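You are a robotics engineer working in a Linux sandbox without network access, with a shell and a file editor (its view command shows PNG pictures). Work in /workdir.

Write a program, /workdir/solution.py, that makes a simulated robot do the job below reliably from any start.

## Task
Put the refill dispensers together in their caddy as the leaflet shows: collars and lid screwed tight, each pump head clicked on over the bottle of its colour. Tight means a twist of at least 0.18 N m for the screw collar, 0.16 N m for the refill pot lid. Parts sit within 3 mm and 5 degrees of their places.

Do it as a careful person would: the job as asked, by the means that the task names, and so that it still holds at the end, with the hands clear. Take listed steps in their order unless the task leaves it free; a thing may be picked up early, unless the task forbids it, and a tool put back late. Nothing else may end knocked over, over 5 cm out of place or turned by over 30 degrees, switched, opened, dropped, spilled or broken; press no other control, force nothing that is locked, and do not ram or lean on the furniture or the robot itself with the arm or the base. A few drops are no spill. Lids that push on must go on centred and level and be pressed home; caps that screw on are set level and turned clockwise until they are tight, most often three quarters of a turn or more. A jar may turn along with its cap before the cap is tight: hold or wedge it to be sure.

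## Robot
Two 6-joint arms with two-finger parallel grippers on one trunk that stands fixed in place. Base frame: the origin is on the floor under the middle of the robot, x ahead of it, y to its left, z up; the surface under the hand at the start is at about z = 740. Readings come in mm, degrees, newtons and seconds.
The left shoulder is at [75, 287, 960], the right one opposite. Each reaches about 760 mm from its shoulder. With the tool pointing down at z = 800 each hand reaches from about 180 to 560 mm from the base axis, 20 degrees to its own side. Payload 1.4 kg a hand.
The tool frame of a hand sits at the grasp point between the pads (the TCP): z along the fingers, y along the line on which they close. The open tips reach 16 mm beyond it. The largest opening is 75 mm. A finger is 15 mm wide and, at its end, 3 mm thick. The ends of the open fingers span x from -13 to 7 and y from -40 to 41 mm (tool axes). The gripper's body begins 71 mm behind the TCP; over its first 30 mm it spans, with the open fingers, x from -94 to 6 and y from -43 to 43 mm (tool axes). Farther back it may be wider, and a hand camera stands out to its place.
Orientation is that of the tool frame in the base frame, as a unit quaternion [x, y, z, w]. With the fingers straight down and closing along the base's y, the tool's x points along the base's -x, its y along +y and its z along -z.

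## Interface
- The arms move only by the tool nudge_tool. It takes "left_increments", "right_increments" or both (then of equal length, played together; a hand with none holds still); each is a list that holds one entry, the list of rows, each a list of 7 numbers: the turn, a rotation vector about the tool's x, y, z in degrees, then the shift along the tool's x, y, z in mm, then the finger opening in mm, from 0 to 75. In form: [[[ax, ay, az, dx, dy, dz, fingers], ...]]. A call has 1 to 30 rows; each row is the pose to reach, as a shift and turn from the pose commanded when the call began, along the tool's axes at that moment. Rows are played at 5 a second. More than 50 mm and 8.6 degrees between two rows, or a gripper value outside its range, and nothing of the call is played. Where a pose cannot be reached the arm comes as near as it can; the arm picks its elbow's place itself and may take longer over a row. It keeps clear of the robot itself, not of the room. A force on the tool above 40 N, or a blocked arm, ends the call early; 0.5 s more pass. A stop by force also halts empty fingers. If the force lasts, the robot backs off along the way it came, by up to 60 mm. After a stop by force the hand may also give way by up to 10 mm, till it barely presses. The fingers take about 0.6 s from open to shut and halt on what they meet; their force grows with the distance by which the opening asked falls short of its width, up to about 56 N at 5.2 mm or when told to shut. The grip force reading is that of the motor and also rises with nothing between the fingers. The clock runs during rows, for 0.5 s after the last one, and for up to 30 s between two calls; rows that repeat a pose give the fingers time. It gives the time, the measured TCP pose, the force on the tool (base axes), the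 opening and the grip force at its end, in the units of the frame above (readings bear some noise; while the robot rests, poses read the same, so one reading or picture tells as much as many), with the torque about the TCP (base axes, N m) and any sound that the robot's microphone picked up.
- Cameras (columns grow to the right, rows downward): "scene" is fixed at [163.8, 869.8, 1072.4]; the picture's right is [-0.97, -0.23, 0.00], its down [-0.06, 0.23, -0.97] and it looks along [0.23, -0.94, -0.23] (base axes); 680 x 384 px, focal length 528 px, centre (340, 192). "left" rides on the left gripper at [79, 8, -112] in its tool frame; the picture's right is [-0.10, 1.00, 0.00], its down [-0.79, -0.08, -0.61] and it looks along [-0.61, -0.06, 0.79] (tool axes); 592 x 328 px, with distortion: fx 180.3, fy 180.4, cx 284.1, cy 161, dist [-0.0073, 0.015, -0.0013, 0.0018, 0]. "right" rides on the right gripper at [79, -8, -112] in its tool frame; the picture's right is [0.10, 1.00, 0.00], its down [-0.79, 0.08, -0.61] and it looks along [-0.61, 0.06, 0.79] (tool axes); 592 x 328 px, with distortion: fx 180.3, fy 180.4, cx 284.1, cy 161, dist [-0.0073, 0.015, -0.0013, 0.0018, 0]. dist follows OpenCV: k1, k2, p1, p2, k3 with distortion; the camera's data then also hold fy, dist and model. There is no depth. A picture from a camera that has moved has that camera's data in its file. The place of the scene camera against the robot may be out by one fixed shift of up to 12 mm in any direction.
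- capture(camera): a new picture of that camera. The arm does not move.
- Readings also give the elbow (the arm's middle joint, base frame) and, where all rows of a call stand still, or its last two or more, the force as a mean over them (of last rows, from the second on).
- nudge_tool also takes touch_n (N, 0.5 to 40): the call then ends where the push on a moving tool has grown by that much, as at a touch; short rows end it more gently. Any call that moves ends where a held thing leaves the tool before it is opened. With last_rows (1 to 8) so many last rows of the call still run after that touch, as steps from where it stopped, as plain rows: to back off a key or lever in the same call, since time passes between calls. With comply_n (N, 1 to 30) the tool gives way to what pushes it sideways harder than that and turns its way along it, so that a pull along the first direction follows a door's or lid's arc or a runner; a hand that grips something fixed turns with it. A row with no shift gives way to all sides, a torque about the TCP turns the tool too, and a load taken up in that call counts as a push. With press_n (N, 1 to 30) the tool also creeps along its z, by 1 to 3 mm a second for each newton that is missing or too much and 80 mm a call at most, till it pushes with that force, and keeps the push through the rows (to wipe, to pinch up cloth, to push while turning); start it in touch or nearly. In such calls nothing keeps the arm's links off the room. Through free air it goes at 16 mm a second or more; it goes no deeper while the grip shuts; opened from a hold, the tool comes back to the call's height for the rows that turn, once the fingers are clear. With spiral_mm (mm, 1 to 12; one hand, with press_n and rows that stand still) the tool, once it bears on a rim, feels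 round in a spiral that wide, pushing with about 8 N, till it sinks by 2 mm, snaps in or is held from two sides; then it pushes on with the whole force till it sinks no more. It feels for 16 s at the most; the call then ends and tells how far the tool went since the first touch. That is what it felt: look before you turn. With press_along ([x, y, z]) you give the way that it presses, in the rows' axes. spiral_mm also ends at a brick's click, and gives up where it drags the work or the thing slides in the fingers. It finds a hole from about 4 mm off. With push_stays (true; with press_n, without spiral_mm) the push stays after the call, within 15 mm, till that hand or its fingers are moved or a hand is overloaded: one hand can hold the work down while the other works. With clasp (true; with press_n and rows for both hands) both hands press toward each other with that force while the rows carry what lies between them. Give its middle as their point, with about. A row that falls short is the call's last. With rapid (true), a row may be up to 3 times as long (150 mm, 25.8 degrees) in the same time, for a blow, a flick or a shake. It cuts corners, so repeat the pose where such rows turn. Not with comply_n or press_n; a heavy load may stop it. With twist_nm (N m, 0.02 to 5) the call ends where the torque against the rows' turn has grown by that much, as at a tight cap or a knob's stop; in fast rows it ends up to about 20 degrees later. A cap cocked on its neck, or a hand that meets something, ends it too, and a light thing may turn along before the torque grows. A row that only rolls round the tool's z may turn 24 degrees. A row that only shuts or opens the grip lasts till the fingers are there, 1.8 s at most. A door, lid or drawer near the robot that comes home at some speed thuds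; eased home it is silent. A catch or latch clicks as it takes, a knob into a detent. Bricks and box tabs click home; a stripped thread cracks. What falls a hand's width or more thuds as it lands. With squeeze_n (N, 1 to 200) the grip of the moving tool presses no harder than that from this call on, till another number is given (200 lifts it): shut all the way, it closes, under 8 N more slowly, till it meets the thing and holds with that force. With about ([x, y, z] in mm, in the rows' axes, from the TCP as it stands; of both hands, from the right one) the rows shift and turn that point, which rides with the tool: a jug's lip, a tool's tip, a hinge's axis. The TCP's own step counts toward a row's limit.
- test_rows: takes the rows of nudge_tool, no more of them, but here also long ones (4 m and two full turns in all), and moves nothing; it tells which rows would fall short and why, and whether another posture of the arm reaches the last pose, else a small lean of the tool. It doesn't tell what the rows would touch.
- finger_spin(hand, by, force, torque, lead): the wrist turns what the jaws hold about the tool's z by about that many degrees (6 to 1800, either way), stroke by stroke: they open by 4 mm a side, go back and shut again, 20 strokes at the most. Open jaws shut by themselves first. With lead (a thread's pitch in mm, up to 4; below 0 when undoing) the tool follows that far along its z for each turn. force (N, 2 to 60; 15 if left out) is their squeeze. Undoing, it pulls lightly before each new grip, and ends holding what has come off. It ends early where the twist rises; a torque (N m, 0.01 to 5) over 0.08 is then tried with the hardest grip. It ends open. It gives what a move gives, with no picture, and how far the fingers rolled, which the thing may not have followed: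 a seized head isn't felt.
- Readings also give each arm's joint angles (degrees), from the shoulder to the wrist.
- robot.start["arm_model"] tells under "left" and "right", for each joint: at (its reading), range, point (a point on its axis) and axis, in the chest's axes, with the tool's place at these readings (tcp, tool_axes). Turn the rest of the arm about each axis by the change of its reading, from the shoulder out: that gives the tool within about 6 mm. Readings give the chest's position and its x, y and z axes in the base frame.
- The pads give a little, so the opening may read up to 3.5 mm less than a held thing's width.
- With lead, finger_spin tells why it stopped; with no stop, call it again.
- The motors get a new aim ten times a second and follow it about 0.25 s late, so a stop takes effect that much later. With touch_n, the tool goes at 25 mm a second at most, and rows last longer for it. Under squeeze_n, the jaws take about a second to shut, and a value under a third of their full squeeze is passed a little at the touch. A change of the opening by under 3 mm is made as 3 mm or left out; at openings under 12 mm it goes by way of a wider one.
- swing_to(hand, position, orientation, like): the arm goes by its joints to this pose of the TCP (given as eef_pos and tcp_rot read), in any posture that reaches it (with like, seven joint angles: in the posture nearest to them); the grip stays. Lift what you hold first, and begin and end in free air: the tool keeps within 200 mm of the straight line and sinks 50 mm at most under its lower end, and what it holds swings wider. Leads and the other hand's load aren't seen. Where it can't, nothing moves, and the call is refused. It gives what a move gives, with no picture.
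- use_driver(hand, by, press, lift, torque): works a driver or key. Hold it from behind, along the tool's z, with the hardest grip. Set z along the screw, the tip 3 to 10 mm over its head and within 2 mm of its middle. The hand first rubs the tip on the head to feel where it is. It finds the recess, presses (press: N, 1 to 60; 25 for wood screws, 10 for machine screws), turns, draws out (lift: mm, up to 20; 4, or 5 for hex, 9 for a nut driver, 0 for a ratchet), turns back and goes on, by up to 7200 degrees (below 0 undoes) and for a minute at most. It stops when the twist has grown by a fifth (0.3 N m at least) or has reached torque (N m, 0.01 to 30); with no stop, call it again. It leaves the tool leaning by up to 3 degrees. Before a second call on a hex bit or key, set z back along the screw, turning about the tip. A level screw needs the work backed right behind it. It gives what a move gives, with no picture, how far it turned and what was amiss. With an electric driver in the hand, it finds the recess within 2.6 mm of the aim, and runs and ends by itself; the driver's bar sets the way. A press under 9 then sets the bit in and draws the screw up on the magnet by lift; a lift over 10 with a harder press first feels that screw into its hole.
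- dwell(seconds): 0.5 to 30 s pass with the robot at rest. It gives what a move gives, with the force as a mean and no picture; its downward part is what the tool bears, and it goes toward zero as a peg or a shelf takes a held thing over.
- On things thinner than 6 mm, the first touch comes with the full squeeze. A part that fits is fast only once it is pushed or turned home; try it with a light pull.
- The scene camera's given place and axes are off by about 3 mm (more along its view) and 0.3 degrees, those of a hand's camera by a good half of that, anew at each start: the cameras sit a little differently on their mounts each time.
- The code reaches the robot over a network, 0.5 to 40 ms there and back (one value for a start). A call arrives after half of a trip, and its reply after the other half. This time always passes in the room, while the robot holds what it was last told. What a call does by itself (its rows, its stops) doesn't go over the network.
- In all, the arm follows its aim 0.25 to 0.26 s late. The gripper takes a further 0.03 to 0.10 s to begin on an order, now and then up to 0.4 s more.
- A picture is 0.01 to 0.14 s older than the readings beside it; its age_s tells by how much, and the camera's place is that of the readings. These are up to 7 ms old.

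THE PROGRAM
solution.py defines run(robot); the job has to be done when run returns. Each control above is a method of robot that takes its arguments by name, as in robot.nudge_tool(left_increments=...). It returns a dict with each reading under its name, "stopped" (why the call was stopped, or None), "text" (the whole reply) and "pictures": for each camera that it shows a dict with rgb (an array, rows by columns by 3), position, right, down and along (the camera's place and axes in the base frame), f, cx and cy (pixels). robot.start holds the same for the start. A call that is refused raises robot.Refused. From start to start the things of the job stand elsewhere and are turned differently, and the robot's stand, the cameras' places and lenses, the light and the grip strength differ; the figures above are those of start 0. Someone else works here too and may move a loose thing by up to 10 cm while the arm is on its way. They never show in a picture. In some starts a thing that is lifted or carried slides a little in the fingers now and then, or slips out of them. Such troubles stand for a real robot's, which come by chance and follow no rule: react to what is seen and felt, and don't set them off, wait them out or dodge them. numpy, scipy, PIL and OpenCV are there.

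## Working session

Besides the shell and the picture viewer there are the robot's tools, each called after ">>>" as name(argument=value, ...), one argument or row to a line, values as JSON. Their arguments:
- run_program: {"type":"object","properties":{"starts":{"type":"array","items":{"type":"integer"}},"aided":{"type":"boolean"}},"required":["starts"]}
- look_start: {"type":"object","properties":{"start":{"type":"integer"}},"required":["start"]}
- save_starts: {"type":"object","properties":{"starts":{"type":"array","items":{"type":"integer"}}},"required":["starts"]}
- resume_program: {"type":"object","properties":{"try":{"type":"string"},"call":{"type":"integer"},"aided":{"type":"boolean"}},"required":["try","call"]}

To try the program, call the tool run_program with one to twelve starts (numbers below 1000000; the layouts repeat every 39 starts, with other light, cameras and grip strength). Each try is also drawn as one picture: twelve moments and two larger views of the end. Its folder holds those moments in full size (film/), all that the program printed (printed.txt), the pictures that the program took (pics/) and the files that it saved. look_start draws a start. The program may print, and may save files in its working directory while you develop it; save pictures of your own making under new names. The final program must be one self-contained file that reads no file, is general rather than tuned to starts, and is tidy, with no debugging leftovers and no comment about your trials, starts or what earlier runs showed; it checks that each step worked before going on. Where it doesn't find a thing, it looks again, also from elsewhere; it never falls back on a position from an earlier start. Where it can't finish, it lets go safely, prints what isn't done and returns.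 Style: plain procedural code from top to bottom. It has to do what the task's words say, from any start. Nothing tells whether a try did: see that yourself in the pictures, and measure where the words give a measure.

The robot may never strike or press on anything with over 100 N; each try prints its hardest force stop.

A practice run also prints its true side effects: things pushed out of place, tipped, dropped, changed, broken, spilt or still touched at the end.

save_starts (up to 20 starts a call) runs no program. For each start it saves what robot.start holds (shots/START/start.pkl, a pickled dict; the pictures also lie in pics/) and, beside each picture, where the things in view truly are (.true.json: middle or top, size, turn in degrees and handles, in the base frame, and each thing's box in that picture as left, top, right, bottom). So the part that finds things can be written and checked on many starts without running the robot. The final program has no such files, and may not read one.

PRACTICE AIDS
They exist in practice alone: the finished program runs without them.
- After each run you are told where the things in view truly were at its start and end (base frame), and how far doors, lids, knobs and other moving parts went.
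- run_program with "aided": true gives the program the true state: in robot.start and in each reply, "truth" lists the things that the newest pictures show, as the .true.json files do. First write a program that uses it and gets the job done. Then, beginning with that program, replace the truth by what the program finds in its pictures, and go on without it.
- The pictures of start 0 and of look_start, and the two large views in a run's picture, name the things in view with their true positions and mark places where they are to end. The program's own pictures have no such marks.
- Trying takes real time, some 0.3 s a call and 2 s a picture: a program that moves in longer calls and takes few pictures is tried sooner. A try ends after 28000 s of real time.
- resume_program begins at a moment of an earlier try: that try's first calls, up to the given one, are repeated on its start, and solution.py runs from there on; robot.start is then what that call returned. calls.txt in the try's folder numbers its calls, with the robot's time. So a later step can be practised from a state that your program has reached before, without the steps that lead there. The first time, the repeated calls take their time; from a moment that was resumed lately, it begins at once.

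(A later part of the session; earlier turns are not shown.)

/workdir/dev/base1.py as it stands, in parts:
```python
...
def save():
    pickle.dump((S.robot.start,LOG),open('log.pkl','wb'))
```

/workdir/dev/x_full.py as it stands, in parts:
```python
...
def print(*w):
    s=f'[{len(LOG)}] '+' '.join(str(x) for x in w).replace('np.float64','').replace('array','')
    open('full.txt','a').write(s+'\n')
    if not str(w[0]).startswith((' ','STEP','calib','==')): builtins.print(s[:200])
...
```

>>> run_program(
  starts=[78017,78018,78019,78020,78021,78022,78023,78024,78025,78026,78027,78028],
)

```text
start 78017: the program ran to its end; ended at 1654 s after 865 calls; force stops 0; side effects: none; picture: runs/056_start78017/film.png
truly, at the start (base frame, mm): bottle caddy middle [445.0, -93.0, 755.0], turned -93.0 degrees; cleanser dispenser middle [510.0, 135.0, 795.0], turned -90.0 degrees; pump insert middle [530.0, -285.0, 812.0], turned -90.0 degrees; toner dispenser middle [510.0, 265.0, 795.0], turned -90.0 degrees; pump insert middle [530.0, -355.0, 812.0], turned -90.0 degrees; lotion dispenser middle [501.0, 189.0, 795.0], turned 5.0 degrees; pump insert middle [530.0, -425.0, 812.0], turned -90.0 degrees; refill pot middle [618.0, 143.0, 768.0], turned -145.0 degrees; screw collar middle [590.0, -486.0, 748.0], turned 2.0 degrees; pump head middle [450.0, -371.0, 757.0], turned 116.0 degrees; screw collar middle [610.0, -376.0, 748.0], turned -154.0 degrees; pump head middle [392.0, -410.0, 757.0], turned -152.0 degrees; screw collar middle [460.0, -425.0, 756.0], turned -90.0 degrees; pump head middle [382.0, -323.0, 757.0], turned 178.0 degrees; refill pot lid middle [410.0, 168.0, 756.0], turned 54.0 degrees; pump board middle [465.0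, -355.0, 789.0], turned -90.0 degrees
truly, at the end (base frame, mm): bottle caddy middle [321.0, -27.0, 755.0], turned 98.0 degrees; cleanser dispenser middle [334.0, -119.0, 795.0], turned 8.0 degrees; pump insert middle [334.0, -118.0, 816.0], turned -81.0 degrees; toner dispenser middle [326.0, -57.0, 795.0], turned -172.0 degrees; pump insert middle [325.0, -58.0, 816.0], turned -75.0 degrees; lotion dispenser middle [317.0, 4.0, 795.0], turned -81.0 degrees; pump insert middle [317.0, 4.0, 816.0], turned -66.0 degrees; refill pot middle [308.0, 66.0, 776.0], turned -173.0 degrees; screw collar middle [326.0, -57.0, 838.0], turned 4.0 degrees; pump head middle [343.0, -117.0, 871.0], turned 98.0 degrees; screw collar middle [317.0, 4.0, 838.0], turned -134.0 degrees; pump head middle [334.0, -57.0, 871.0], turned 95.0 degrees; screw collar middle [334.0, -119.0, 838.0], turned 8.0 degrees; pump head middle [325.0, 5.0, 871.0], turned 99.0 degrees; refill pot lid middle [308.0, 66.0, 801.0], turned -63.0 degrees; pump board middle [465.0, -355.0, 789.0], turned -90.0 degrees
the green head on its bottle: something is in the way
All done.

start 78018: the program ran to its end; ended at 1525 s after 765 calls; force stops 0; side effects: none; picture: runs/056_start78018/film.png
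truly, at the start (base frame, mm): bottle caddy middle [458.0, 9.0, 755.0], turned -26.0 degrees; cleanser dispenser middle [474.0, 212.0, 795.0], turned 41.0 degrees; pump insert middle [529.0, -212.0, 812.0], turned -90.0 degrees; toner dispenser middle [527.0, 295.0, 796.0], turned 35.0 degrees; pump insert middle [530.0, -282.0, 812.0], turned -90.0 degrees; lotion dispenser middle [595.0, 287.0, 787.0], turned -129.0 degrees; pump insert middle [530.0, -352.0, 812.0], turned -90.0 degrees; refill pot middle [594.0, 161.0, 768.0], turned -125.0 degrees; screw collar middle [477.0, -189.0, 756.0], turned 31.0 degrees; pump head middle [395.0, -299.0, 757.0], turned -105.0 degrees; screw collar middle [619.0, -308.0, 748.0], turned 45.0 degrees; pump head middle [377.0, -346.0, 757.0], turned -104.0 degrees; screw collar middle [447.0, -344.0, 756.0], turned 13.0 degrees; pump head middle [518.0, -423.0, 749.0], turned 150.0 degrees; refill pot lid middle [388.0, 254.0, 756.0], turned 79.0 degrees; bottle board middle [457.0, 238.0, 745.0], turned -91.0 degrees
truly, at the end (base frame, mm): bottle caddy middle [332.0, -11.0, 755.0], turned 80.0 degrees; cleanser dispenser middle [316.0, -103.0, 795.0], turned 80.0 degrees; pump insert middle [316.0, -102.0, 816.0], turned -97.0 degrees; toner dispenser middle [326.0, -41.0, 795.0], turned -10.0 degrees; pump insert middle [326.0, -41.0, 816.0], turned -85.0 degrees; lotion dispenser middle [337.0, 19.0, 795.0], turned 170.0 degrees; pump insert middle [337.0, 20.0, 816.0], turned -85.0 degrees; refill pot middle [349.0, 81.0, 776.0], turned -102.0 degrees; screw collar middle [326.0, -41.0, 838.0], turned -115.0 degrees; pump head middle [324.0, -104.0, 871.0], turned 80.0 degrees; screw collar middle [337.0,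 19.0, 838.0], turned -9.0 degrees; pump head middle [334.0, -42.0, 871.0], turned 79.0 degrees; screw collar middle [316.0, -103.0, 838.0], turned 86.0 degrees; pump head middle [346.0, 18.0, 871.0], turned 79.0 degrees; refill pot lid middle [349.0, 81.0, 801.0], turned -77.0 degrees; pump board middle [465.0, -282.0, 789.0], turned -90.0 degrees
All done.

start 78019: the program ran to its end; ended at 1571 s after 806 calls; force stops 0; side effects: none; picture: runs/056_start78019/film.png
truly, at the start (base frame, mm): bottle caddy middle [447.0, 84.0, 755.0], turned -3.0 degrees; cleanser dispenser middle [510.0, 285.0, 795.0], turned -90.0 degrees; pump insert middle [519.0, -139.0, 812.0], turned -87.0 degrees; toner dispenser middle [510.0, 415.0, 795.0], turned -90.0 degrees; pump insert middle [523.0, -209.0, 812.0], turned -87.0 degrees; lotion dispenser middle [510.0, 350.0, 795.0], turned -90.0 degrees; pump insert middle [526.0, -279.0, 812.0], turned -87.0 degrees; refill pot middle [450.0, 294.0, 776.0], turned -80.0 degrees; screw collar middle [449.0, -143.0, 756.0], turned -87.0 degrees; pump head middle [396.0, -242.0, 757.0], turned -4.0 degrees; screw collar middle [448.0, -242.0, 756.0], turned -57.0 degrees; pump head middle [422.0, -312.0, 757.0], turned 47.0 degrees; screw collar middle [604.0, -246.0, 748.0], turned -162.0 degrees; pump head middle [490.0, -79.0, 749.0], turned -100.0 degrees; refill pot lid middle [621.0, 357.0, 748.0], turned -82.0 degrees; bottle board middle [465.0, 350.0, 745.0], turned -90.0 degrees
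truly, at the end (base frame, mm): bottle caddy middle [314.0, 50.0, 755.0], turned 90.0 degrees; cleanser dispenser middle [314.0, -43.0, 795.0], turned 2.0 degrees; pump insert middle [315.0, -43.0, 816.0], turned -84.0 degrees; toner dispenser middle [315.0, 19.0, 795.0], turned 90.0 degrees; pump insert middle [315.0, 18.0, 816.0], turned -87.0 degrees; lotion dispenser middle [314.0, 81.0, 795.0], turned 179.0 degrees; pump insert middle [314.0, 80.0, 816.0], turned -61.0 degrees; refill pot middle [314.0, 143.0, 776.0], turned -91.0 degrees; screw collar middle [315.0, 19.0, 838.0], turned 132.0 degrees; pump head middle [323.0, -43.0, 871.0], turned 90.0 degrees; screw collar middle [314.0, -43.0, 838.0], turned -145.0 degrees; pump head middle [323.0, 18.0, 871.0], turned 90.0 degrees; screw collar middle [314.0, 81.0, 838.0], turned -160.0 degrees; pump head middle [323.0, 81.0, 871.0], turned 92.0 degrees; refill pot lid middle [314.0, 143.0, 801.0], turned 17.0 degrees; bottle board middle [465.0, 350.0, 745.0], turned -90.0 degrees
All done.

start 78020: the program ran to its end; ended at 1551 s after 775 calls; force stops 0; side effects: none; picture: runs/056_start78020/film.png
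truly, at the start (base frame, mm): bottle caddy middle [359.0, 68.0, 755.0], turned -24.0 degrees; cleanser dispenser middle [409.0, 249.0, 795.0], turned -89.0 degrees; pump insert middle [430.0, -185.0, 812.0], turned -90.0 degrees; toner dispenser middle [357.0, 377.0, 795.0], turned -131.0 degrees; pump insert middle [430.0, -255.0, 812.0], turned -90.0 degrees; lotion dispenser middle [520.0, 339.0, 787.0], turned 140.0 degrees; pump insert middle [430.0, -325.0, 812.0], turned -90.0 degrees; refill pot middle [491.0, 214.0, 768.0], turned 163.0 degrees; screw collar middle [360.0, -185.0, 756.0], turned -90.0 degrees; pump head middle [296.0, -255.0, 757.0], turned -90.0 degrees; screw collar middle [378.0, -243.0, 756.0], turned 59.0 degrees; pump head middle [334.0, -326.0, 757.0], turned -152.0 degrees; screw collar middle [524.0, -250.0, 748.0], turned -7.0 degrees; pump head middle [296.0, -185.0, 757.0], turned -90.0 degrees; refill pot lid middle [341.0, 303.0, 756.0], turned 176.0 degrees; pump board middle [365.0, -255.0, 789.0], turned -90.0 degrees
truly, at the end (base frame, mm): bottle caddy middle [319.0, 28.0, 755.0], turned 91.0 degrees; cleanser dispenser middle [320.0, -65.0, 795.0], turned -88.0 degrees; pump insert middle [318.0, 59.0, 816.0], turned -77.0 degrees; toner dispenser middle [319.0, -3.0, 795.0], turned 90.0 degrees; pump insert middle [319.0, -3.0, 816.0], turned -87.0 degrees; lotion dispenser middle [318.0, 59.0, 795.0], turned 90.0 degrees; pump insert middle [320.0, -65.0, 816.0], turned -74.0 degrees; refill pot middle [317.0, 121.0, 776.0], turned -90.0 degrees; screw collar middle [320.0, -65.0, 838.0], turned 146.0 degrees; pump head middle [328.0, -65.0, 871.0], turned 91.0 degrees; screw collar middle [319.0, -3.0,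 838.0], turned -106.0 degrees; pump head middle [328.0, -3.0, 871.0], turned 90.0 degrees; screw collar middle [318.0, 59.0, 838.0], turned -19.0 degrees; pump head middle [326.0, 59.0, 871.0], turned 90.0 degrees; refill pot lid middle [317.0, 121.0, 801.0], turned 24.0 degrees; bottle board middle [364.0, 313.0, 745.0], turned -89.0 degrees
All done.

start 78021: the program ran to its end; ended at 1585 s after 817 calls; force stops 0; side effects: none; picture: runs/056_start78021/film.png
truly, at the start (base frame, mm): bottle caddy middle [350.0, 92.0, 755.0], turned 165.0 degrees; cleanser dispenser middle [339.0, 269.0, 795.0], turned -93.0 degrees; pump insert middle [414.0, -139.0, 812.0], turned -86.0 degrees; toner dispenser middle [385.0, 427.0, 795.0], turned 70.0 degrees; pump insert middle [419.0, -209.0, 812.0], turned -86.0 degrees; lotion dispenser middle [493.0, 309.0, 787.0], turned -110.0 degrees; pump insert middle [425.0, -278.0, 812.0], turned -86.0 degrees; refill pot middle [320.0, 390.0, 776.0], turned -90.0 degrees; screw collar middle [344.0, -144.0, 756.0], turned -86.0 degrees; pump head middle [308.0, -315.0, 757.0], turned 15.0 degrees; screw collar middle [352.0, -195.0, 756.0], turned -2.0 degrees; pump head middle [374.0, -273.0, 757.0], turned -40.0 degrees; screw collar middle [506.0, -302.0, 748.0], turned -150.0 degrees; pump head middle [281.0, -84.0, 749.0], turned 33.0 degrees; refill pot lid middle [323.0, 333.0, 756.0], turned -173.0 degrees; pump board middle [355.0, -214.0, 789.0], turned -86.0 degrees
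truly, at the end (base frame, mm): bottle caddy middle [334.0, 60.0, 755.0], turned 100.0 degrees; cleanser dispenser middle [350.0, -31.0, 795.0], turned -81.0 degrees; pump insert middle [350.0, -31.0, 816.0], turned -64.0 degrees; toner dispenser middle [340.0, 30.0, 795.0], turned 9.0 degrees; pump insert middle [340.0, 29.0, 816.0], turned -67.0 degrees; lotion dispenser middle [329.0, 92.0, 795.0], turned 100.0 degrees; pump insert middle [329.0, 91.0, 816.0], turned -56.0 degrees; refill pot middle [318.0, 152.0, 776.0], turned 10.0 degrees; screw collar middle [350.0, -31.0, 838.0], turned -90.0 degrees; pump head middle [359.0, -29.0, 871.0], turned 100.0 degrees; screw collar middle [340.0, 30.0, 838.0], turned -168.0 degrees; pump head middle [348.0, 31.0, 871.0], turned 100.0 degrees; screw collar middle [329.0, 92.0, 838.0], turned -157.0 degrees; pump head middle [337.0, 92.0, 871.0], turned 101.0 degrees; refill pot lid middle [318.0, 152.0, 801.0], turned 57.0 degrees; bottle board middle [365.0, 350.0, 745.0], turned -90.0 degrees
All done.

start 78022: the program ran to its end; ended at 1607 s after 799 calls; force stops 0; side effects: none; picture: runs/056_start78022/film.png
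truly, at the start (base frame, mm): bottle caddy middle [396.0, 5.0, 755.0], turned -35.0 degrees; cleanser dispenser middle [477.0, 191.0, 795.0], turned -90.0 degrees; pump insert middle [480.0, -235.0, 812.0], turned -90.0 degrees; toner dispenser middle [460.0, 315.0, 795.0], turned -90.0 degrees; pump insert middle [480.0, -305.0, 812.0], turned -90.0 degrees; lotion dispenser middle [460.0, 250.0, 795.0], turned -90.0 degrees; pump insert middle [480.0, -375.0, 812.0], turned -90.0 degrees; refill pot middle [563.0, 273.0, 768.0], turned 13.0 degrees; screw collar middle [410.0, -235.0, 756.0], turned -90.0 degrees; pump head middle [335.0, -280.0, 757.0], turned 176.0 degrees; screw collar middle [568.0, -266.0, 748.0], turned 167.0 degrees; pump head middle [346.0, -375.0, 757.0], turned -90.0 degrees; screw collar middle [421.0, -348.0, 756.0], turned 176.0 degrees; pump head middle [391.0, -179.0, 749.0], turned -91.0 degrees; refill pot lid middle [372.0, 182.0, 756.0], turned 119.0 degrees; pump board middle [415.0, -305.0, 789.0], turned -90.0 degrees
truly, at the end (base frame, mm): bottle caddy middle [312.0, -17.0, 755.0], turned 87.0 degrees; cleanser dispenser middle [307.0, -110.0, 795.0], turned -2.0 degrees; pump insert middle [307.0, -110.0, 816.0], turned -93.0 degrees; toner dispenser middle [310.0, -48.0, 795.0], turned 88.0 degrees; pump insert middle [309.0, -48.0, 816.0], turned -78.0 degrees; lotion dispenser middle [313.0, 14.0, 795.0], turned 178.0 degrees; pump insert middle [313.0, 14.0, 816.0], turned -63.0 degrees; refill pot middle [316.0, 76.0, 776.0], turned 86.0 degrees; screw collar middle [307.0, -110.0, 838.0], turned 148.0 degrees; pump head middle [316.0, -110.0, 871.0], turned 87.0 degrees; screw collar middle [313.0, 14.0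, 838.0], turned -148.0 degrees; pump head middle [318.0, -49.0, 871.0], turned 87.0 degrees; screw collar middle [310.0, -48.0, 838.0], turned 69.0 degrees; pump head middle [321.0, 14.0, 871.0], turned 87.0 degrees; refill pot lid middle [316.0, 76.0, 801.0], turned 21.0 degrees; bottle board middle [415.0, 250.0, 745.0], turned -90.0 degrees
the lid on the pot: it is not where it was
All done.

start 78023: the program ran to its end; ended at 1571 s after 767 calls; force stops 0; side effects: none; picture: runs/056_start78023/film.png
truly, at the start (base frame, mm): bottle caddy middle [476.0, 42.0, 755.0], turned 23.0 degrees; cleanser dispenser middle [501.0, 290.0, 795.0], turned 23.0 degrees; pump insert middle [530.0, -135.0, 812.0], turned -90.0 degrees; toner dispenser middle [512.0, 429.0, 795.0], turned -90.0 degrees; pump insert middle [530.0, -205.0, 812.0], turned -90.0 degrees; lotion dispenser middle [576.0, 220.0, 787.0], turned -137.0 degrees; pump insert middle [530.0, -275.0, 812.0], turned -90.0 degrees; refill pot middle [408.0, 349.0, 776.0], turned 118.0 degrees; screw collar middle [484.0, -139.0, 756.0], turned -49.0 degrees; pump head middle [396.0, -205.0, 757.0], turned -90.0 degrees; screw collar middle [460.0, -205.0, 756.0], turned -90.0 degrees; pump head middle [628.0, -289.0, 749.0], turned 82.0 degrees; screw collar middle [467.0, -300.0, 756.0], turned -127.0 degrees; pump head middle [396.0, -135.0, 757.0], turned -90.0 degrees; refill pot lid middle [589.0, 388.0, 748.0], turned 49.0 degrees; bottle board middle [467.0, 365.0, 745.0], turned -90.0 degrees
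truly, at the end (base frame, mm): bottle caddy middle [310.0, -15.0, 755.0], turned 78.0 degrees; cleanser dispenser middle [291.0, -107.0, 795.0], turned -12.0 degrees; pump insert middle [291.0, -107.0, 816.0], turned -103.0 degrees; toner dispenser middle [304.0, -46.0, 795.0], turned 167.0 degrees; pump insert middle [304.0, -45.0, 816.0], turned -103.0 degrees; lotion dispenser middle [317.0, 15.0, 795.0], turned 168.0 degrees; pump insert middle [316.0, 15.0, 816.0], turned -88.0 degrees; refill pot middle [330.0, 76.0, 776.0], turned 77.0 degrees; screw collar middle [317.0, 15.0, 838.0], turned -55.0 degrees; pump head middle [299.0, -108.0, 871.0], turned 80.0 degrees; screw collar middle [291.0, -107.0, 838.0], turned 118.0 degrees; pump head middle [312.0, -47.0, 871.0], turned 77.0 degrees; screw collar middle [304.0, -46.0, 838.0], turned -60.0 degrees; pump head middle [325.0, 13.0, 871.0], turned 79.0 degrees; refill pot lid middle [330.0, 76.0, 801.0], turned 131.0 degrees; bottle board middle [466.0, 365.0, 745.0], turned -90.0 degrees
All done.

start 78024: the program ran to its end; ended at 1471 s after 723 calls; force stops 0; side effects: none; picture: runs/056_start78024/film.png
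truly, at the start (base frame, mm): bottle caddy middle [411.0, -67.0, 755.0], turned 124.0 degrees; cleanser dispenser middle [436.0, 154.0, 795.0], turned -6.0 degrees; pump insert middle [480.0, -285.0, 812.0], turned -90.0 degrees; toner dispenser middle [445.0, 283.0, 795.0], turned 100.0 degrees; pump insert middle [480.0, -355.0, 812.0], turned -90.0 degrees; lotion dispenser middle [554.0, 215.0, 787.0], turned 97.0 degrees; pump insert middle [480.0, -425.0, 812.0], turned -90.0 degrees; refill pot middle [370.0, 240.0, 776.0], turned -90.0 degrees; screw collar middle [423.0, -273.0, 756.0], turned 171.0 degrees; pump head middle [560.0, -364.0, 749.0], turned -15.0 degrees; screw collar middle [352.0, -371.0, 756.0], turned 10.0 degrees; pump head middle [346.0, -425.0, 757.0], turned -90.0 degrees; screw collar middle [420.0, -434.0, 756.0], turned -179.0 degrees; pump head middle [476.0, -226.0, 749.0], turned 120.0 degrees; refill pot lid middle [363.0, 117.0, 756.0], turned 155.0 degrees; pump board middle [415.0, -355.0, 789.0], turned -90.0 degrees
truly, at the end (base frame, mm): bottle caddy middle [319.0, -69.0, 755.0], turned 88.0 degrees; cleanser dispenser middle [316.0, -161.0, 795.0], turned -92.0 degrees; pump insert middle [316.0, -161.0, 816.0], turned -95.0 degrees; toner dispenser middle [318.0, -100.0, 795.0], turned -3.0 degrees; pump insert middle [318.0, -100.0, 816.0], turned -77.0 degrees; lotion dispenser middle [320.0, -38.0, 795.0], turned -3.0 degrees; pump insert middle [320.0, -37.0, 816.0], turned -62.0 degrees; refill pot middle [322.0, 24.0, 776.0], turned -3.0 degrees; screw collar middle [318.0, -100.0, 838.0], turned 25.0 degrees; pump head middle [324.0, -161.0, 871.0], turned 88.0 degrees; screw collar middle [316.0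, -161.0, 838.0], turned -9.0 degrees; pump head middle [327.0, -100.0, 871.0], turned 87.0 degrees; screw collar middle [320.0, -38.0, 838.0], turned -81.0 degrees; pump head middle [329.0, -37.0, 871.0], turned 89.0 degrees; refill pot lid middle [322.0, 24.0, 801.0], turned 85.0 degrees; pump board middle [415.0, -355.0, 789.0], turned -90.0 degrees
All done.

start 78025: the program ran to its end; ended at 1698 s after 824 calls; force stops 0; side effects: none; picture: runs/056_start78025/film.png
truly, at the start (base frame, mm): bottle caddy middle [449.0, 114.0, 755.0], turned -165.0 degrees; cleanser dispenser middle [609.0, 347.0, 787.0], turned 163.0 degrees; pump insert middle [530.0, -135.0, 812.0], turned -90.0 degrees; toner dispenser middle [510.0, 415.0, 795.0], turned -90.0 degrees; pump insert middle [530.0, -205.0, 812.0], turned -90.0 degrees; lotion dispenser middle [618.0, 284.0, 787.0], turned -81.0 degrees; pump insert middle [530.0, -275.0, 812.0], turned -90.0 degrees; refill pot middle [395.0, 355.0, 776.0], turned -97.0 degrees; screw collar middle [460.0, -135.0, 756.0], turned -90.0 degrees; pump head middle [405.0, -283.0, 757.0], turned -113.0 degrees; screw collar middle [609.0, -190.0, 748.0], turned -85.0 degrees; pump head middle [616.0, -270.0, 749.0], turned -111.0 degrees; screw collar middle [479.0, -251.0, 756.0], turned 87.0 degrees; pump head middle [423.0, -73.0, 749.0], turned 145.0 degrees; refill pot lid middle [439.0, 277.0, 756.0], turned -62.0 degrees; bottle board middle [465.0, 350.0, 745.0], turned -90.0 degrees
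truly, at the end (base frame, mm): bottle caddy middle [323.0, 8.0, 755.0], turned 78.0 degrees; cleanser dispenser middle [304.0, -83.0, 795.0], turned 77.0 degrees; pump insert middle [304.0, -83.0, 816.0], turned -89.0 degrees; toner dispenser middle [317.0, -22.0, 795.0], turned 167.0 degrees; pump insert middle [317.0, -22.0, 816.0], turned -86.0 degrees; lotion dispenser middle [329.0, 38.0, 795.0], turned 168.0 degrees; pump insert middle [330.0, 38.0, 816.0], turned -87.0 degrees; refill pot middle [343.0, 99.0, 776.0], turned -104.0 degrees; screw collar middle [304.0, -83.0, 838.0], turned 117.0 degrees; pump head middle [312.0, -85.0, 871.0], turned 77.0 degrees; screw collar middle [329.0, 38.0, 838.0], turned -88.0 degrees; pump head middle [326.0, -23.0, 871.0], turned 79.0 degrees; screw collar middle [317.0, -22.0, 838.0], turned -100.0 degrees; pump head middle [338.0, 36.0, 871.0], turned 78.0 degrees; refill pot lid middle [343.0, 99.0, 801.0], turned -160.0 degrees; bottle board middle [465.0, 350.0, 745.0], turned -90.0 degrees
a collar on the blue bottle: it is not where it was
All done.

start 78026: the program ran to its end; ended at 1645 s after 819 calls; force stops 0; side effects: none; picture: runs/056_start78026/film.png
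truly, at the start (base frame, mm): bottle caddy middle [470.0, 69.0, 755.0], turned -26.0 degrees; cleanser dispenser middle [526.0, 265.0, 795.0], turned -99.0 degrees; pump insert middle [530.0, -135.0, 812.0], turned -90.0 degrees; toner dispenser middle [470.0, 415.0, 795.0], turned 144.0 degrees; pump insert middle [530.0, -205.0, 812.0], turned -90.0 degrees; lotion dispenser middle [471.0, 259.0, 795.0], turned 174.0 degrees; pump insert middle [530.0, -275.0, 812.0], turned -90.0 degrees; refill pot middle [434.0, 345.0, 776.0], turned -22.0 degrees; screw collar middle [460.0, -135.0, 756.0], turned -90.0 degrees; pump head middle [385.0, -192.0, 757.0], turned -9.0 degrees; screw collar middle [624.0, -180.0, 748.0], turned -145.0 degrees; pump head middle [430.0, -232.0, 757.0], turned -138.0 degrees; screw collar middle [625.0, -281.0, 748.0], turned 32.0 degrees; pump head middle [503.0, -353.0, 747.0], turned 6.0 degrees; refill pot lid middle [410.0, 282.0, 756.0], turned -85.0 degrees; bottle board middle [491.0, 336.0, 745.0], turned -99.0 degrees
truly, at the end (base frame, mm): bottle caddy middle [300.0, -2.0, 755.0], turned 88.0 degrees; cleanser dispenser middle [297.0, -95.0, 795.0], turned -93.0 degrees; pump insert middle [298.0, -94.0, 816.0], turned -92.0 degrees; toner dispenser middle [300.0, -33.0, 795.0], turned -2.0 degrees; pump insert middle [300.0, -32.0, 816.0], turned -93.0 degrees; lotion dispenser middle [302.0, 29.0, 795.0], turned 88.0 degrees; pump insert middle [302.0, 30.0, 816.0], turned -78.0 degrees; refill pot middle [304.0, 91.0, 776.0], turned -3.0 degrees; screw collar middle [297.0, -95.0, 838.0], turned 121.0 degrees; pump head middle [306.0, -94.0, 871.0], turned 87.0 degrees; screw collar middle [300.0, -33.0,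 838.0], turned -169.0 degrees; pump head middle [309.0, -32.0, 871.0], turned 89.0 degrees; screw collar middle [302.0, 29.0, 838.0], turned 28.0 degrees; pump head middle [310.0, 30.0, 871.0], turned 88.0 degrees; refill pot lid middle [304.0, 91.0, 801.0], turned 118.0 degrees; bottle board middle [491.0, 336.0, 745.0], turned -99.0 degrees
All done.

start 78027: the program ran to its end; ended at 1530 s after 810 calls; force stops 0; side effects: none; picture: runs/056_start78027/film.png
truly, at the start (base frame, mm): bottle caddy middle [477.0, -48.0, 755.0], turned 172.0 degrees; cleanser dispenser middle [624.0, 274.0, 787.0], turned -107.0 degrees; pump insert middle [530.0, -235.0, 812.0], turned -90.0 degrees; toner dispenser middle [525.0, 318.0, 795.0], turned -91.0 degrees; pump insert middle [530.0, -305.0, 812.0], turned -90.0 degrees; lotion dispenser middle [527.0, 224.0, 795.0], turned 9.0 degrees; pump insert middle [530.0, -375.0, 812.0], turned -90.0 degrees; refill pot middle [418.0, 277.0, 776.0], turned 171.0 degrees; screw collar middle [460.0, -235.0, 756.0], turned -90.0 degrees; pump head middle [611.0, -362.0, 749.0], turned 119.0 degrees; screw collar middle [429.0, -285.0, 756.0], turned -176.0 degrees; pump head middle [413.0, -342.0, 757.0], turned -132.0 degrees; screw collar middle [384.0, -397.0, 756.0], turned -45.0 degrees; pump head middle [496.0, -184.0, 749.0], turned 38.0 degrees; refill pot lid middle [433.0, 182.0, 756.0], turned -22.0 degrees; pump board middle [465.0, -305.0, 789.0], turned -90.0 degrees
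truly, at the end (base frame, mm): bottle caddy middle [313.0, -20.0, 755.0], turned 89.0 degrees; cleanser dispenser middle [311.0, -113.0, 795.0], turned 178.0 degrees; pump insert middle [311.0, -113.0, 816.0], turned -92.0 degrees; toner dispenser middle [312.0, -51.0, 795.0], turned 180.0 degrees; pump insert middle [312.0, -51.0, 816.0], turned -80.0 degrees; lotion dispenser middle [314.0, 11.0, 795.0], turned -92.0 degrees; pump insert middle [313.0, 11.0, 816.0], turned -64.0 degrees; refill pot middle [315.0, 73.0, 776.0], turned 87.0 degrees; screw collar middle [314.0, 11.0, 838.0], turned -73.0 degrees; pump head middle [319.0, -113.0, 871.0], turned 90.0 degrees; screw collar middle [312.0, -51.0, 838.0], turned -178.0 degrees; pump head middle [320.0, -51.0, 871.0], turned 88.0 degrees; screw collar middle [311.0, -113.0, 838.0], turned -39.0 degrees; pump head middle [322.0, 11.0, 871.0], turned 89.0 degrees; refill pot lid middle [315.0, 73.0, 801.0], turned -114.0 degrees; pump board middle [465.0, -305.0, 789.0], turned -90.0 degrees
All done.

start 78028: the program ran to its end; ended at 1684 s after 847 calls; force stops 0; side effects: none; picture: runs/056_start78028/film.png
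truly, at the start (base frame, mm): bottle caddy middle [453.0, 1.0, 755.0], turned -156.0 degrees; cleanser dispenser middle [510.0, 235.0, 795.0], turned -90.0 degrees; pump insert middle [530.0, -185.0, 812.0], turned -90.0 degrees; toner dispenser middle [510.0, 365.0, 795.0], turned -90.0 degrees; pump insert middle [530.0, -255.0, 812.0], turned -90.0 degrees; lotion dispenser middle [607.0, 175.0, 787.0], turned 176.0 degrees; pump insert middle [530.0, -325.0, 812.0], turned -90.0 degrees; refill pot middle [420.0, 340.0, 776.0], turned -90.0 degrees; screw collar middle [485.0, -160.0, 756.0], turned 40.0 degrees; pump head middle [390.0, -313.0, 757.0], turned 138.0 degrees; screw collar middle [472.0, -229.0, 756.0], turned 95.0 degrees; pump head middle [626.0, -219.0, 749.0], turned 162.0 degrees; screw collar middle [621.0, -329.0, 748.0], turned -139.0 degrees; pump head middle [558.0, -122.0, 749.0], turned -167.0 degrees; refill pot lid middle [403.0, 225.0, 756.0], turned 127.0 degrees; bottle board middle [465.0, 300.0, 745.0], turned -90.0 degrees
truly, at the end (base frame, mm): bottle caddy middle [313.0, 18.0, 755.0], turned 88.0 degrees; cleanser dispenser middle [309.0, -76.0, 795.0], turned -92.0 degrees; pump insert middle [309.0, -75.0, 816.0], turned -89.0 degrees; toner dispenser middle [312.0, -13.0, 795.0], turned 178.0 degrees; pump insert middle [312.0, -13.0, 816.0], turned -88.0 degrees; lotion dispenser middle [314.0, 49.0, 795.0], turned 87.0 degrees; pump insert middle [315.0, 49.0, 816.0], turned -77.0 degrees; refill pot middle [317.0, 111.0, 776.0], turned 176.0 degrees; screw collar middle [312.0, -13.0, 838.0], turned 46.0 degrees; pump head middle [318.0, -75.0, 871.0], turned 88.0 degrees; screw collar middle [309.0, -76.0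, 838.0], turned -83.0 degrees; pump head middle [320.0, -13.0, 871.0], turned 88.0 degrees; screw collar middle [314.0, 49.0, 838.0], turned -144.0 degrees; pump head middle [323.0, 49.0, 871.0], turned 89.0 degrees; refill pot lid middle [317.0, 111.0, 801.0], turned 34.0 degrees; bottle board middle [465.0, 300.0, 745.0], turned -90.0 degrees
the blue head on its bottle: no hand can get at it
the blue head on its bottle: it is not to be seen
All done.
```

```bash
cd /workdir; cat tmp/e.py | head -40; ls runs/056_start78017; cmp solution.py final_056.py && echo same
```

```text
"""true end state in the caddy's frame, from the last pictures that showed each thing"""
exec(open('/workdir/dev/lab.py').read())
for run in sys.argv[1:]:
    D=pickle.load(open(f'/workdir/runs/{run}/log.pkl','rb')); best={}
    for l in D['log']:
        tr=l.get('truth') or []; c=[t for t in tr if t['name']=='bottle caddy']
        if not c: continue
        c=c[0]; T=pose([*c['centre'][:2],748],rot_z(c['yaw']))
        for t in tr:
            p=apply(inverse(T),t['centre'])
            if abs(p[1])<12 and abs(p[0])<110 and t is not c and 'board' not in t['name']:
                k=int(np.abs(np.array(POCKETS)-p[0]).argmin()); best[k,t['name']]=(p-[POCKETS[k],0,0],wrap(t['yaw']-c['yaw']),t['tilt'],l['n'])
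    print(run)
    for k in sorted(best): print('  ',k,best[k][0].round(1),best[k][1:])
calls.txt
film
film.png
pics
printed.txt
solution.py
same
```

View /workdir/runs/056_start78017/film.png

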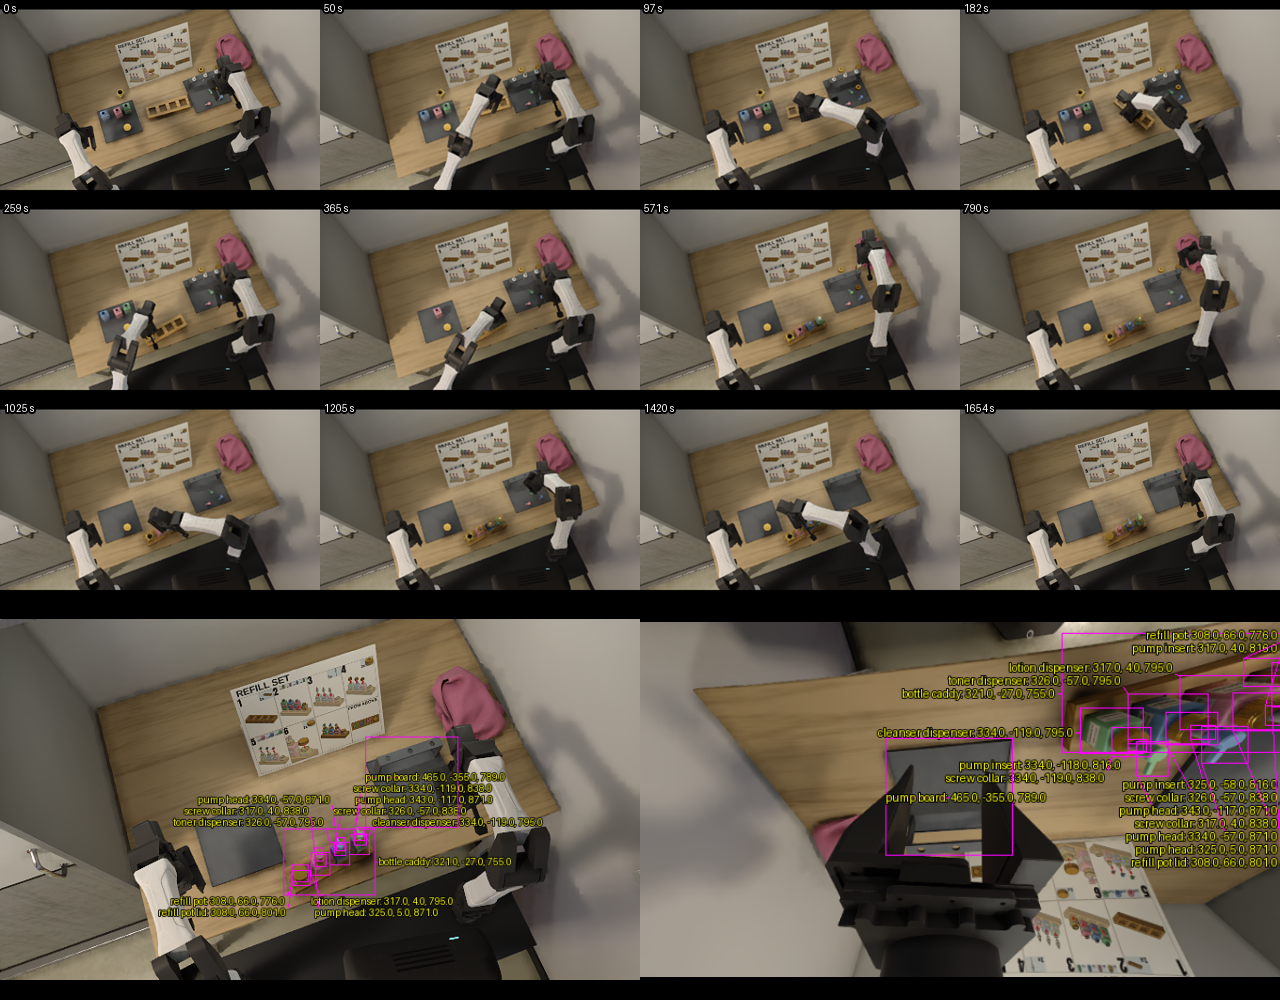

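View /workdir/runs/056_start78028/film.png

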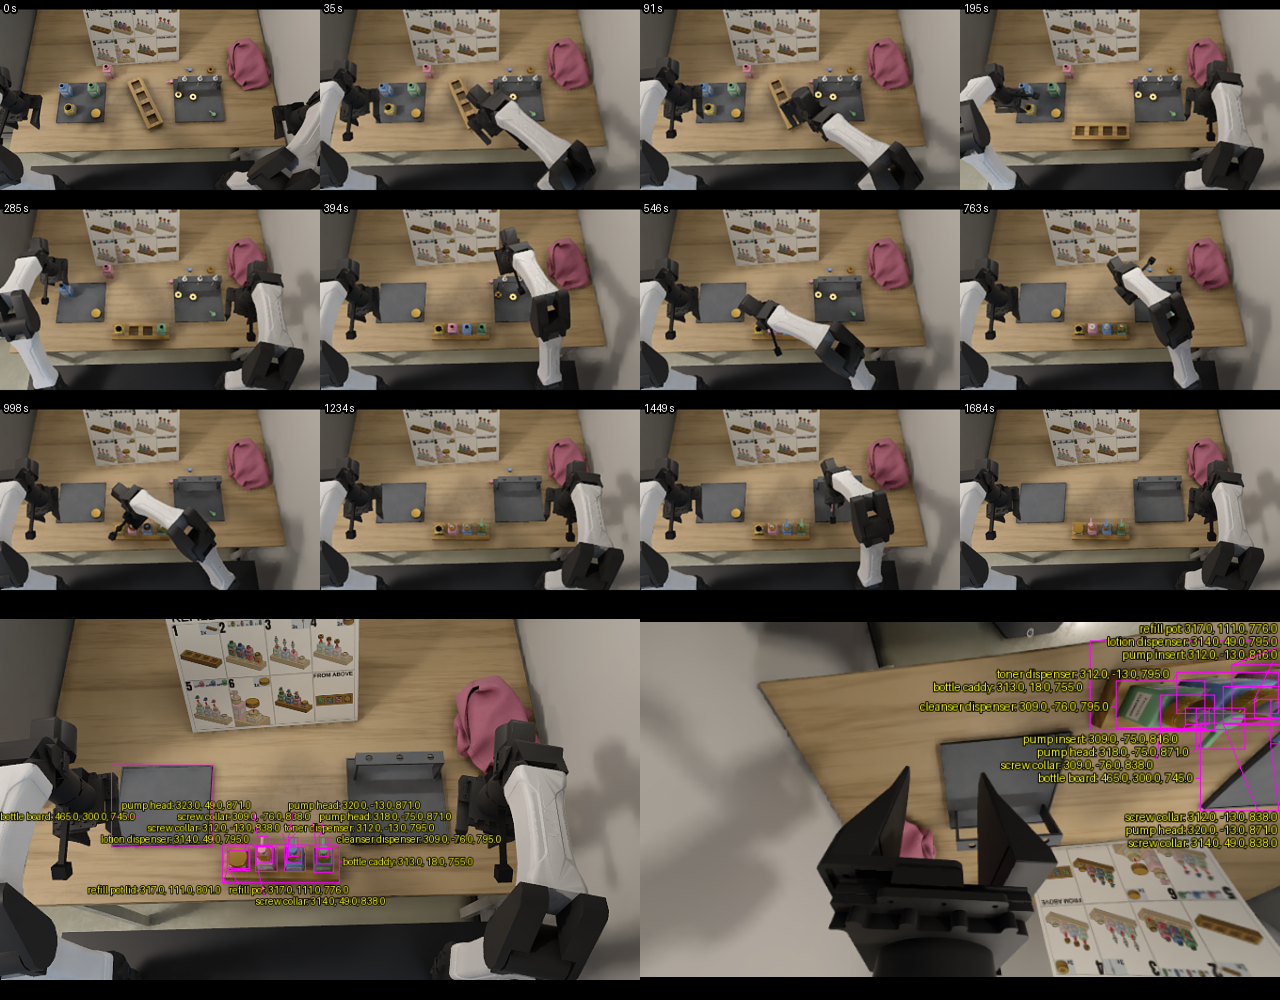

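```bash
cd /workdir && for s in 78017 78022 78025 78028; do echo == $s; cat runs/056_start$s/printed.txt; done; head -5 runs/056_start78017/calls.txt | cut -c1-250; echo; for d in runs/056_start*; do echo $d $(grep -ci "thud\|crack" $d/calls.txt) $(wc -l < $d/calls.txt) $(ls $d/pics | wc -l); done; grep -n "something is in the way\|it is not where it was\|no hand can get at it\|it is not to be seen" solution.py
```

```text
== 78017
the green head on its bottle: something is in the way
All done.
== 78022
the lid on the pot: it is not where it was
All done.
== 78025
a collar on the blue bottle: it is not where it was
All done.
== 78028
the blue head on its bottle: no hand can get at it
the blue head on its bottle: it is not to be seen
All done.
1 1.6 s nudge_tool
2 3.1 s nudge_tool
3 4.8 s nudge_tool
4 4.8 s capture
5 7.2 s nudge_tool

runs/056_start78017 0 865 418
runs/056_start78018 0 765 374
runs/056_start78019 0 806 388
runs/056_start78020 0 775 356
runs/056_start78021 0 817 362
runs/056_start78022 0 799 378
runs/056_start78023 0 767 378
runs/056_start78024 0 723 362
runs/056_start78025 0 824 410
runs/056_start78026 0 819 402
runs/056_start78027 0 810 372
runs/056_start78028 0 847 434
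681:        raise Mishap("something is in the way")
1421:    raise Mishap("it is not to be seen")
1491:            raise Mishap("it is not where it was")
1764:            raise Mishap("it is not where it was")
1861:        raise Mishap("no hand can get at it")
```

```bash
cd /workdir && ls runs/056_start78017/pics | head -8; ls runs/056_start78017/film; sed -n 2255,2325p solution.py
```

```text
000_left.json
000_left.png
000_right.json
000_right.png
000_scene.json
000_scene.png
004_left.json
004_left.png
00_0s.png
01_50s.png
02_97s.png
03_182s.png
04_259s.png
05_365s.png
06_571s.png
07_790s.png
08_1025s.png
09_1205s.png
10_1420s.png
11_1654s.png
        creep(hand, turned(tool(hand), head.T[:3, 3], -np.sign(askew) * (abs(askew) - 1) * UP))
        relax(hand)
        set_fingers(hand, 30)
        withdraw(hand, 40)
    raise Mishap("its nozzle does not point to the front")


def next_of(kind, colour=None):
    """A part of this kind that is not yet in the caddy; one whose place is known comes first."""
    loose = [thing for thing in S.things
             if thing.kind == kind and colour in (None, thing.colour) and thing.seat is None]
    return min(loose, key=lambda thing: np.inf if thing.T is None else thing.T[0, 3])


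def look_round():
    """Calibrates the arms and finds the furniture and the parts."""
    S.things = []
    views, T = learn_the_arms()
    learn_wood(views)
    S.caddy = new_thing("caddy", T)
    find_furniture(views)
    for T in rack_places():
        new_thing("insert", T, "white")
    parts = [("bottle", colour) for colour in COLOURS[:3]] + [("pot", "gold")] + [("collar", "gold")] * 3
    parts += [("lid", "gold")] + [("head", colour) for colour in COLOURS[:3]]
    find_all([new_thing(kind, None, colour) for kind, colour in parts], views)


def stand_back():
    if any(S.holding.values()):
        raise Mishap("a hand still holds something")
    if S.working is not None:
        travel(S.working, parking_pose(S.working))


def achieve(what, step, *arguments):
    """Tries a step, getting clear and going about it differently after each mishap; tells whether it has worked."""
    S.failed, S.snapped = [], False
    for attempt in range(8):
        S.attempt, S.visited = attempt, []
        try:
            if attempt and S.front_known:
                locate_caddy()
            step(*arguments)
            return True
        except TROUBLES as mishap:
            print(f"{what}: {mishap}")
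        S.failed += S.visited
        if not any(map(recover, (put_aside, ease_aside, ease_aside, feel_down))):
            break
    return False


def run(robot):
    begin(robot)
    jars = (("pot", 3), ("bottle", 0), ("bottle", 1), ("bottle", 2))
    steps = [(f"the {COLOURS[pocket]} {kind} into its pocket", set_in, kind, COLOURS[pocket], pocket)
             for kind, pocket in jars]
    steps += [(f"an insert into the {COLOURS[pocket]} bottle", set_in, "insert", None, pocket) for pocket in range(3)]
    steps += [(f"a collar on the {COLOURS[pocket]} bottle", screw_on, "collar", None, pocket) for pocket in range(3)]
    steps += [(f"the {COLOURS[pocket]} head on its bottle", click_on, "head", COLOURS[pocket], pocket)
              for pocket in range(3)]
    steps += [("the lid on the pot", screw_on, "lid", None, 3)]
    left = [what for what, *_ in steps]
    if achieve("looking round", look_round) and achieve("the caddy to a handy place", place_caddy):
        for what, step, kind, colour, pocket in steps:
            if not achieve(what, step, next_of(kind, colour), pocket):
                break
            left.remove(what)
    achieve("the hands clear", stand_back)
    print("Not done: " + "; ".join(left) if left else "All done.")
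```

```bash
cd /workdir && sed -n 660,690p solution.py; sed -n 1470,1500p solution.py; sed -n 1745,1770p solution.py; grep -c "swing_to" runs/056_start78017/calls.txt; awk '{print $4}' runs/056_start78017/calls.txt | sort | uniq -c; sed -n 1,3p runs/056_start78017/calls.txt; grep -v "capture$\|nudge_tool$\|swing_to$\|dwell$\|test_rows$" runs/056_start780*/calls.txt | head -20
```

```text
        rows = [[*rot_vector(D[:3, :3]).tolist(), *D[:3, 3].tolist(), fingers]
                for D, fingers in zip(steps, openings[first:])]
        reply = call("nudge_tool", **{hand + "_increments": [rows]}, **options)
        S.aim[hand] = joints[first:first + 30][-1]
        if reply["stopped"] or "out of reach" in reply["text"]:
            aim_here(hand)
            if not reply["stopped"]:
                raise Mishap("the arm has fallen short")
        if S.holding[hand] and width(hand) < S.holding[hand].grip_width - 7.5:
            raise Mishap("it has slipped")
        if reply["stopped"] and "twist_nm" not in options:
            raise Mishap("the arm has been stopped")
        if reply["stopped"]:
            return True
    return False


def check_way(hand):
    """Makes sure that the hand, which should have moved through free air, is not held up."""
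    lag = difference(forward(hand, S.q[hand]), forward(hand, S.aim[hand] - S.load[hand]))[:3]
    if np.linalg.norm(lag) > 10 and np.linalg.norm(S.reading[hand + "_wrist_force"]) > 7.5:
        raise Mishap("something is in the way")


def eased(count):
    """Shares of a way that begins and ends gently."""
    t = np.arange(1, count + 1) / count
    return t - 0.7 * np.sin(2 * np.pi * t) / (2 * np.pi)


def straight(hand, A, B, pace=30.0):
    raise Mishap("the caddy is not to be seen")


def lettering(view, side):
    """How much more fine detail the middle of a long side of the caddy has than the wood round it."""
    along, up = np.meshgrid(np.arange(-60, 60.1, 0.5), np.arange(4, 26.1, 0.5))
    face = apply(S.caddy.T, np.stack([along, np.full_like(along, 38 * side), up], -1))
    light = np.log(sample(view.image.mean(2), project(view.lens, view.camera, face), cv2.INTER_CUBIC).clip(0) + 4)
    detail = np.abs(cv2.GaussianBlur(light, (0, 0), 1.5, sigmaY=2.5) - cv2.GaussianBlur(light, (0, 0), 6, sigmaY=2.5))
    band = np.abs(up - 15) < 5
    return np.percentile(detail[band & (np.abs(along) < 26)], 75) / np.percentile(detail[np.abs(along) > 32], 75)


def find_front():
    """Tells the caddy's front by its logo, and turns its pose round where that is on the other side."""
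    caddy, votes = S.caddy, []
    faces = [(side, apply(caddy.T, [0, 38 * side, 15]), unit(1.3 * side * caddy.T[:3, 1] + UP)) for side in (-1, 1)]
    side, middle, direction = min(faces, key=lambda face: viewpoint(face[1], 150, [caddy], face[2])[0])
    for turn in (0, -25, 25):
        view = look_at(middle, 150, [caddy], rot_z(turn) @ direction)
        if not refit(caddy, [view], standing(caddy, 5), (6, 4, 3, 2, 2)):
            raise Mishap("it is not where it was")
        votes.append(np.log(lettering(view, side) / 1.7))
        if abs(sum(votes)) > 0.35:
            break
    if (sum(votes) > 0) == (side > 0):
        caddy.T = caddy.T @ pose([0, 0, 0], rot_z(180))


# ---------------------------------------------------------------- choosing grips

    play(hand, [S.q[hand]] * 2, 0, 1, squeeze_n=squeeze)
    if not -5 < width(hand) - expected < 3 + expected / 12:
        found = width(hand)
        set_fingers(hand, opening)
        raise Mishap(f"the fingers shut to {found:.0f} mm instead of {expected:.0f} mm")


def pick(thing, plan):
    """Comes down on a thing with two looks on the way, grips it and lifts it."""
    hand, kind, views = plan.hand, thing.kind, []
    grip, size = grip_pose(kind, *plan.take), grip_width(kind, plan.take[0])

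    def over(height):
        return raised(thing.T @ grip, height + sinking(thing.T @ grip, size, size + 17))

    travel(hand, over(45), size + 17)
    for height, reaches in ((12, (6, 4, 3, 2, 2)), (0, (4, 3, 2, 2))):
        views.append(look(hand))
        if resight(thing, views[-1:], 4, reaches) is False or not in_rack(thing) and resight(thing, views, 2) is False:
            raise Mishap("it is not where it was")
        creep(hand, over(height), 12 if height else 4)
    settle(hand, over(0), 1.0)
    miss = difference(tool(hand), thing.T @ grip)
    if np.linalg.norm(miss[:2]) > 3.5 or miss[2] > 12:
        raise Mishap("the hand does not get down to it")
    if is_endwise(kind, plan.take[0]) and thing.T[2, 2] < 0.9:
4
    206 capture
    655 nudge_tool
      4 swing_to
1 1.6 s nudge_tool
2 3.1 s nudge_tool
3 4.8 s nudge_tool
```

```bash
cd /workdir && cat > tmp/f.py <<'E'
import sys,glob
from PIL import Image
ims=[]
for a in sys.argv[1:]:
    run,ks=a.split(':')
    fs=sorted(glob.glob(f'/workdir/runs/{run}/film/*.png'))
    for k in ks.split(','): ims.append(Image.open(fs[int(k)]).convert('RGB'))
w,h=ims[0].size
W=640; H=int(h*W/w)
sheet=Image.new('RGB',(W*2,H*((len(ims)+1)//2)))
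for i,im in enumerate(ims): sheet.paste(im.resize((W,H)),((i%2)*W,(i//2)*H))
sheet.save('/workdir/tmp/a.png'); print(w,h)
E
python3 tmp/f.py 056_start78022:0,10 056_start78025:0,8 056_start78017:8,9
```

```text
640 400
```

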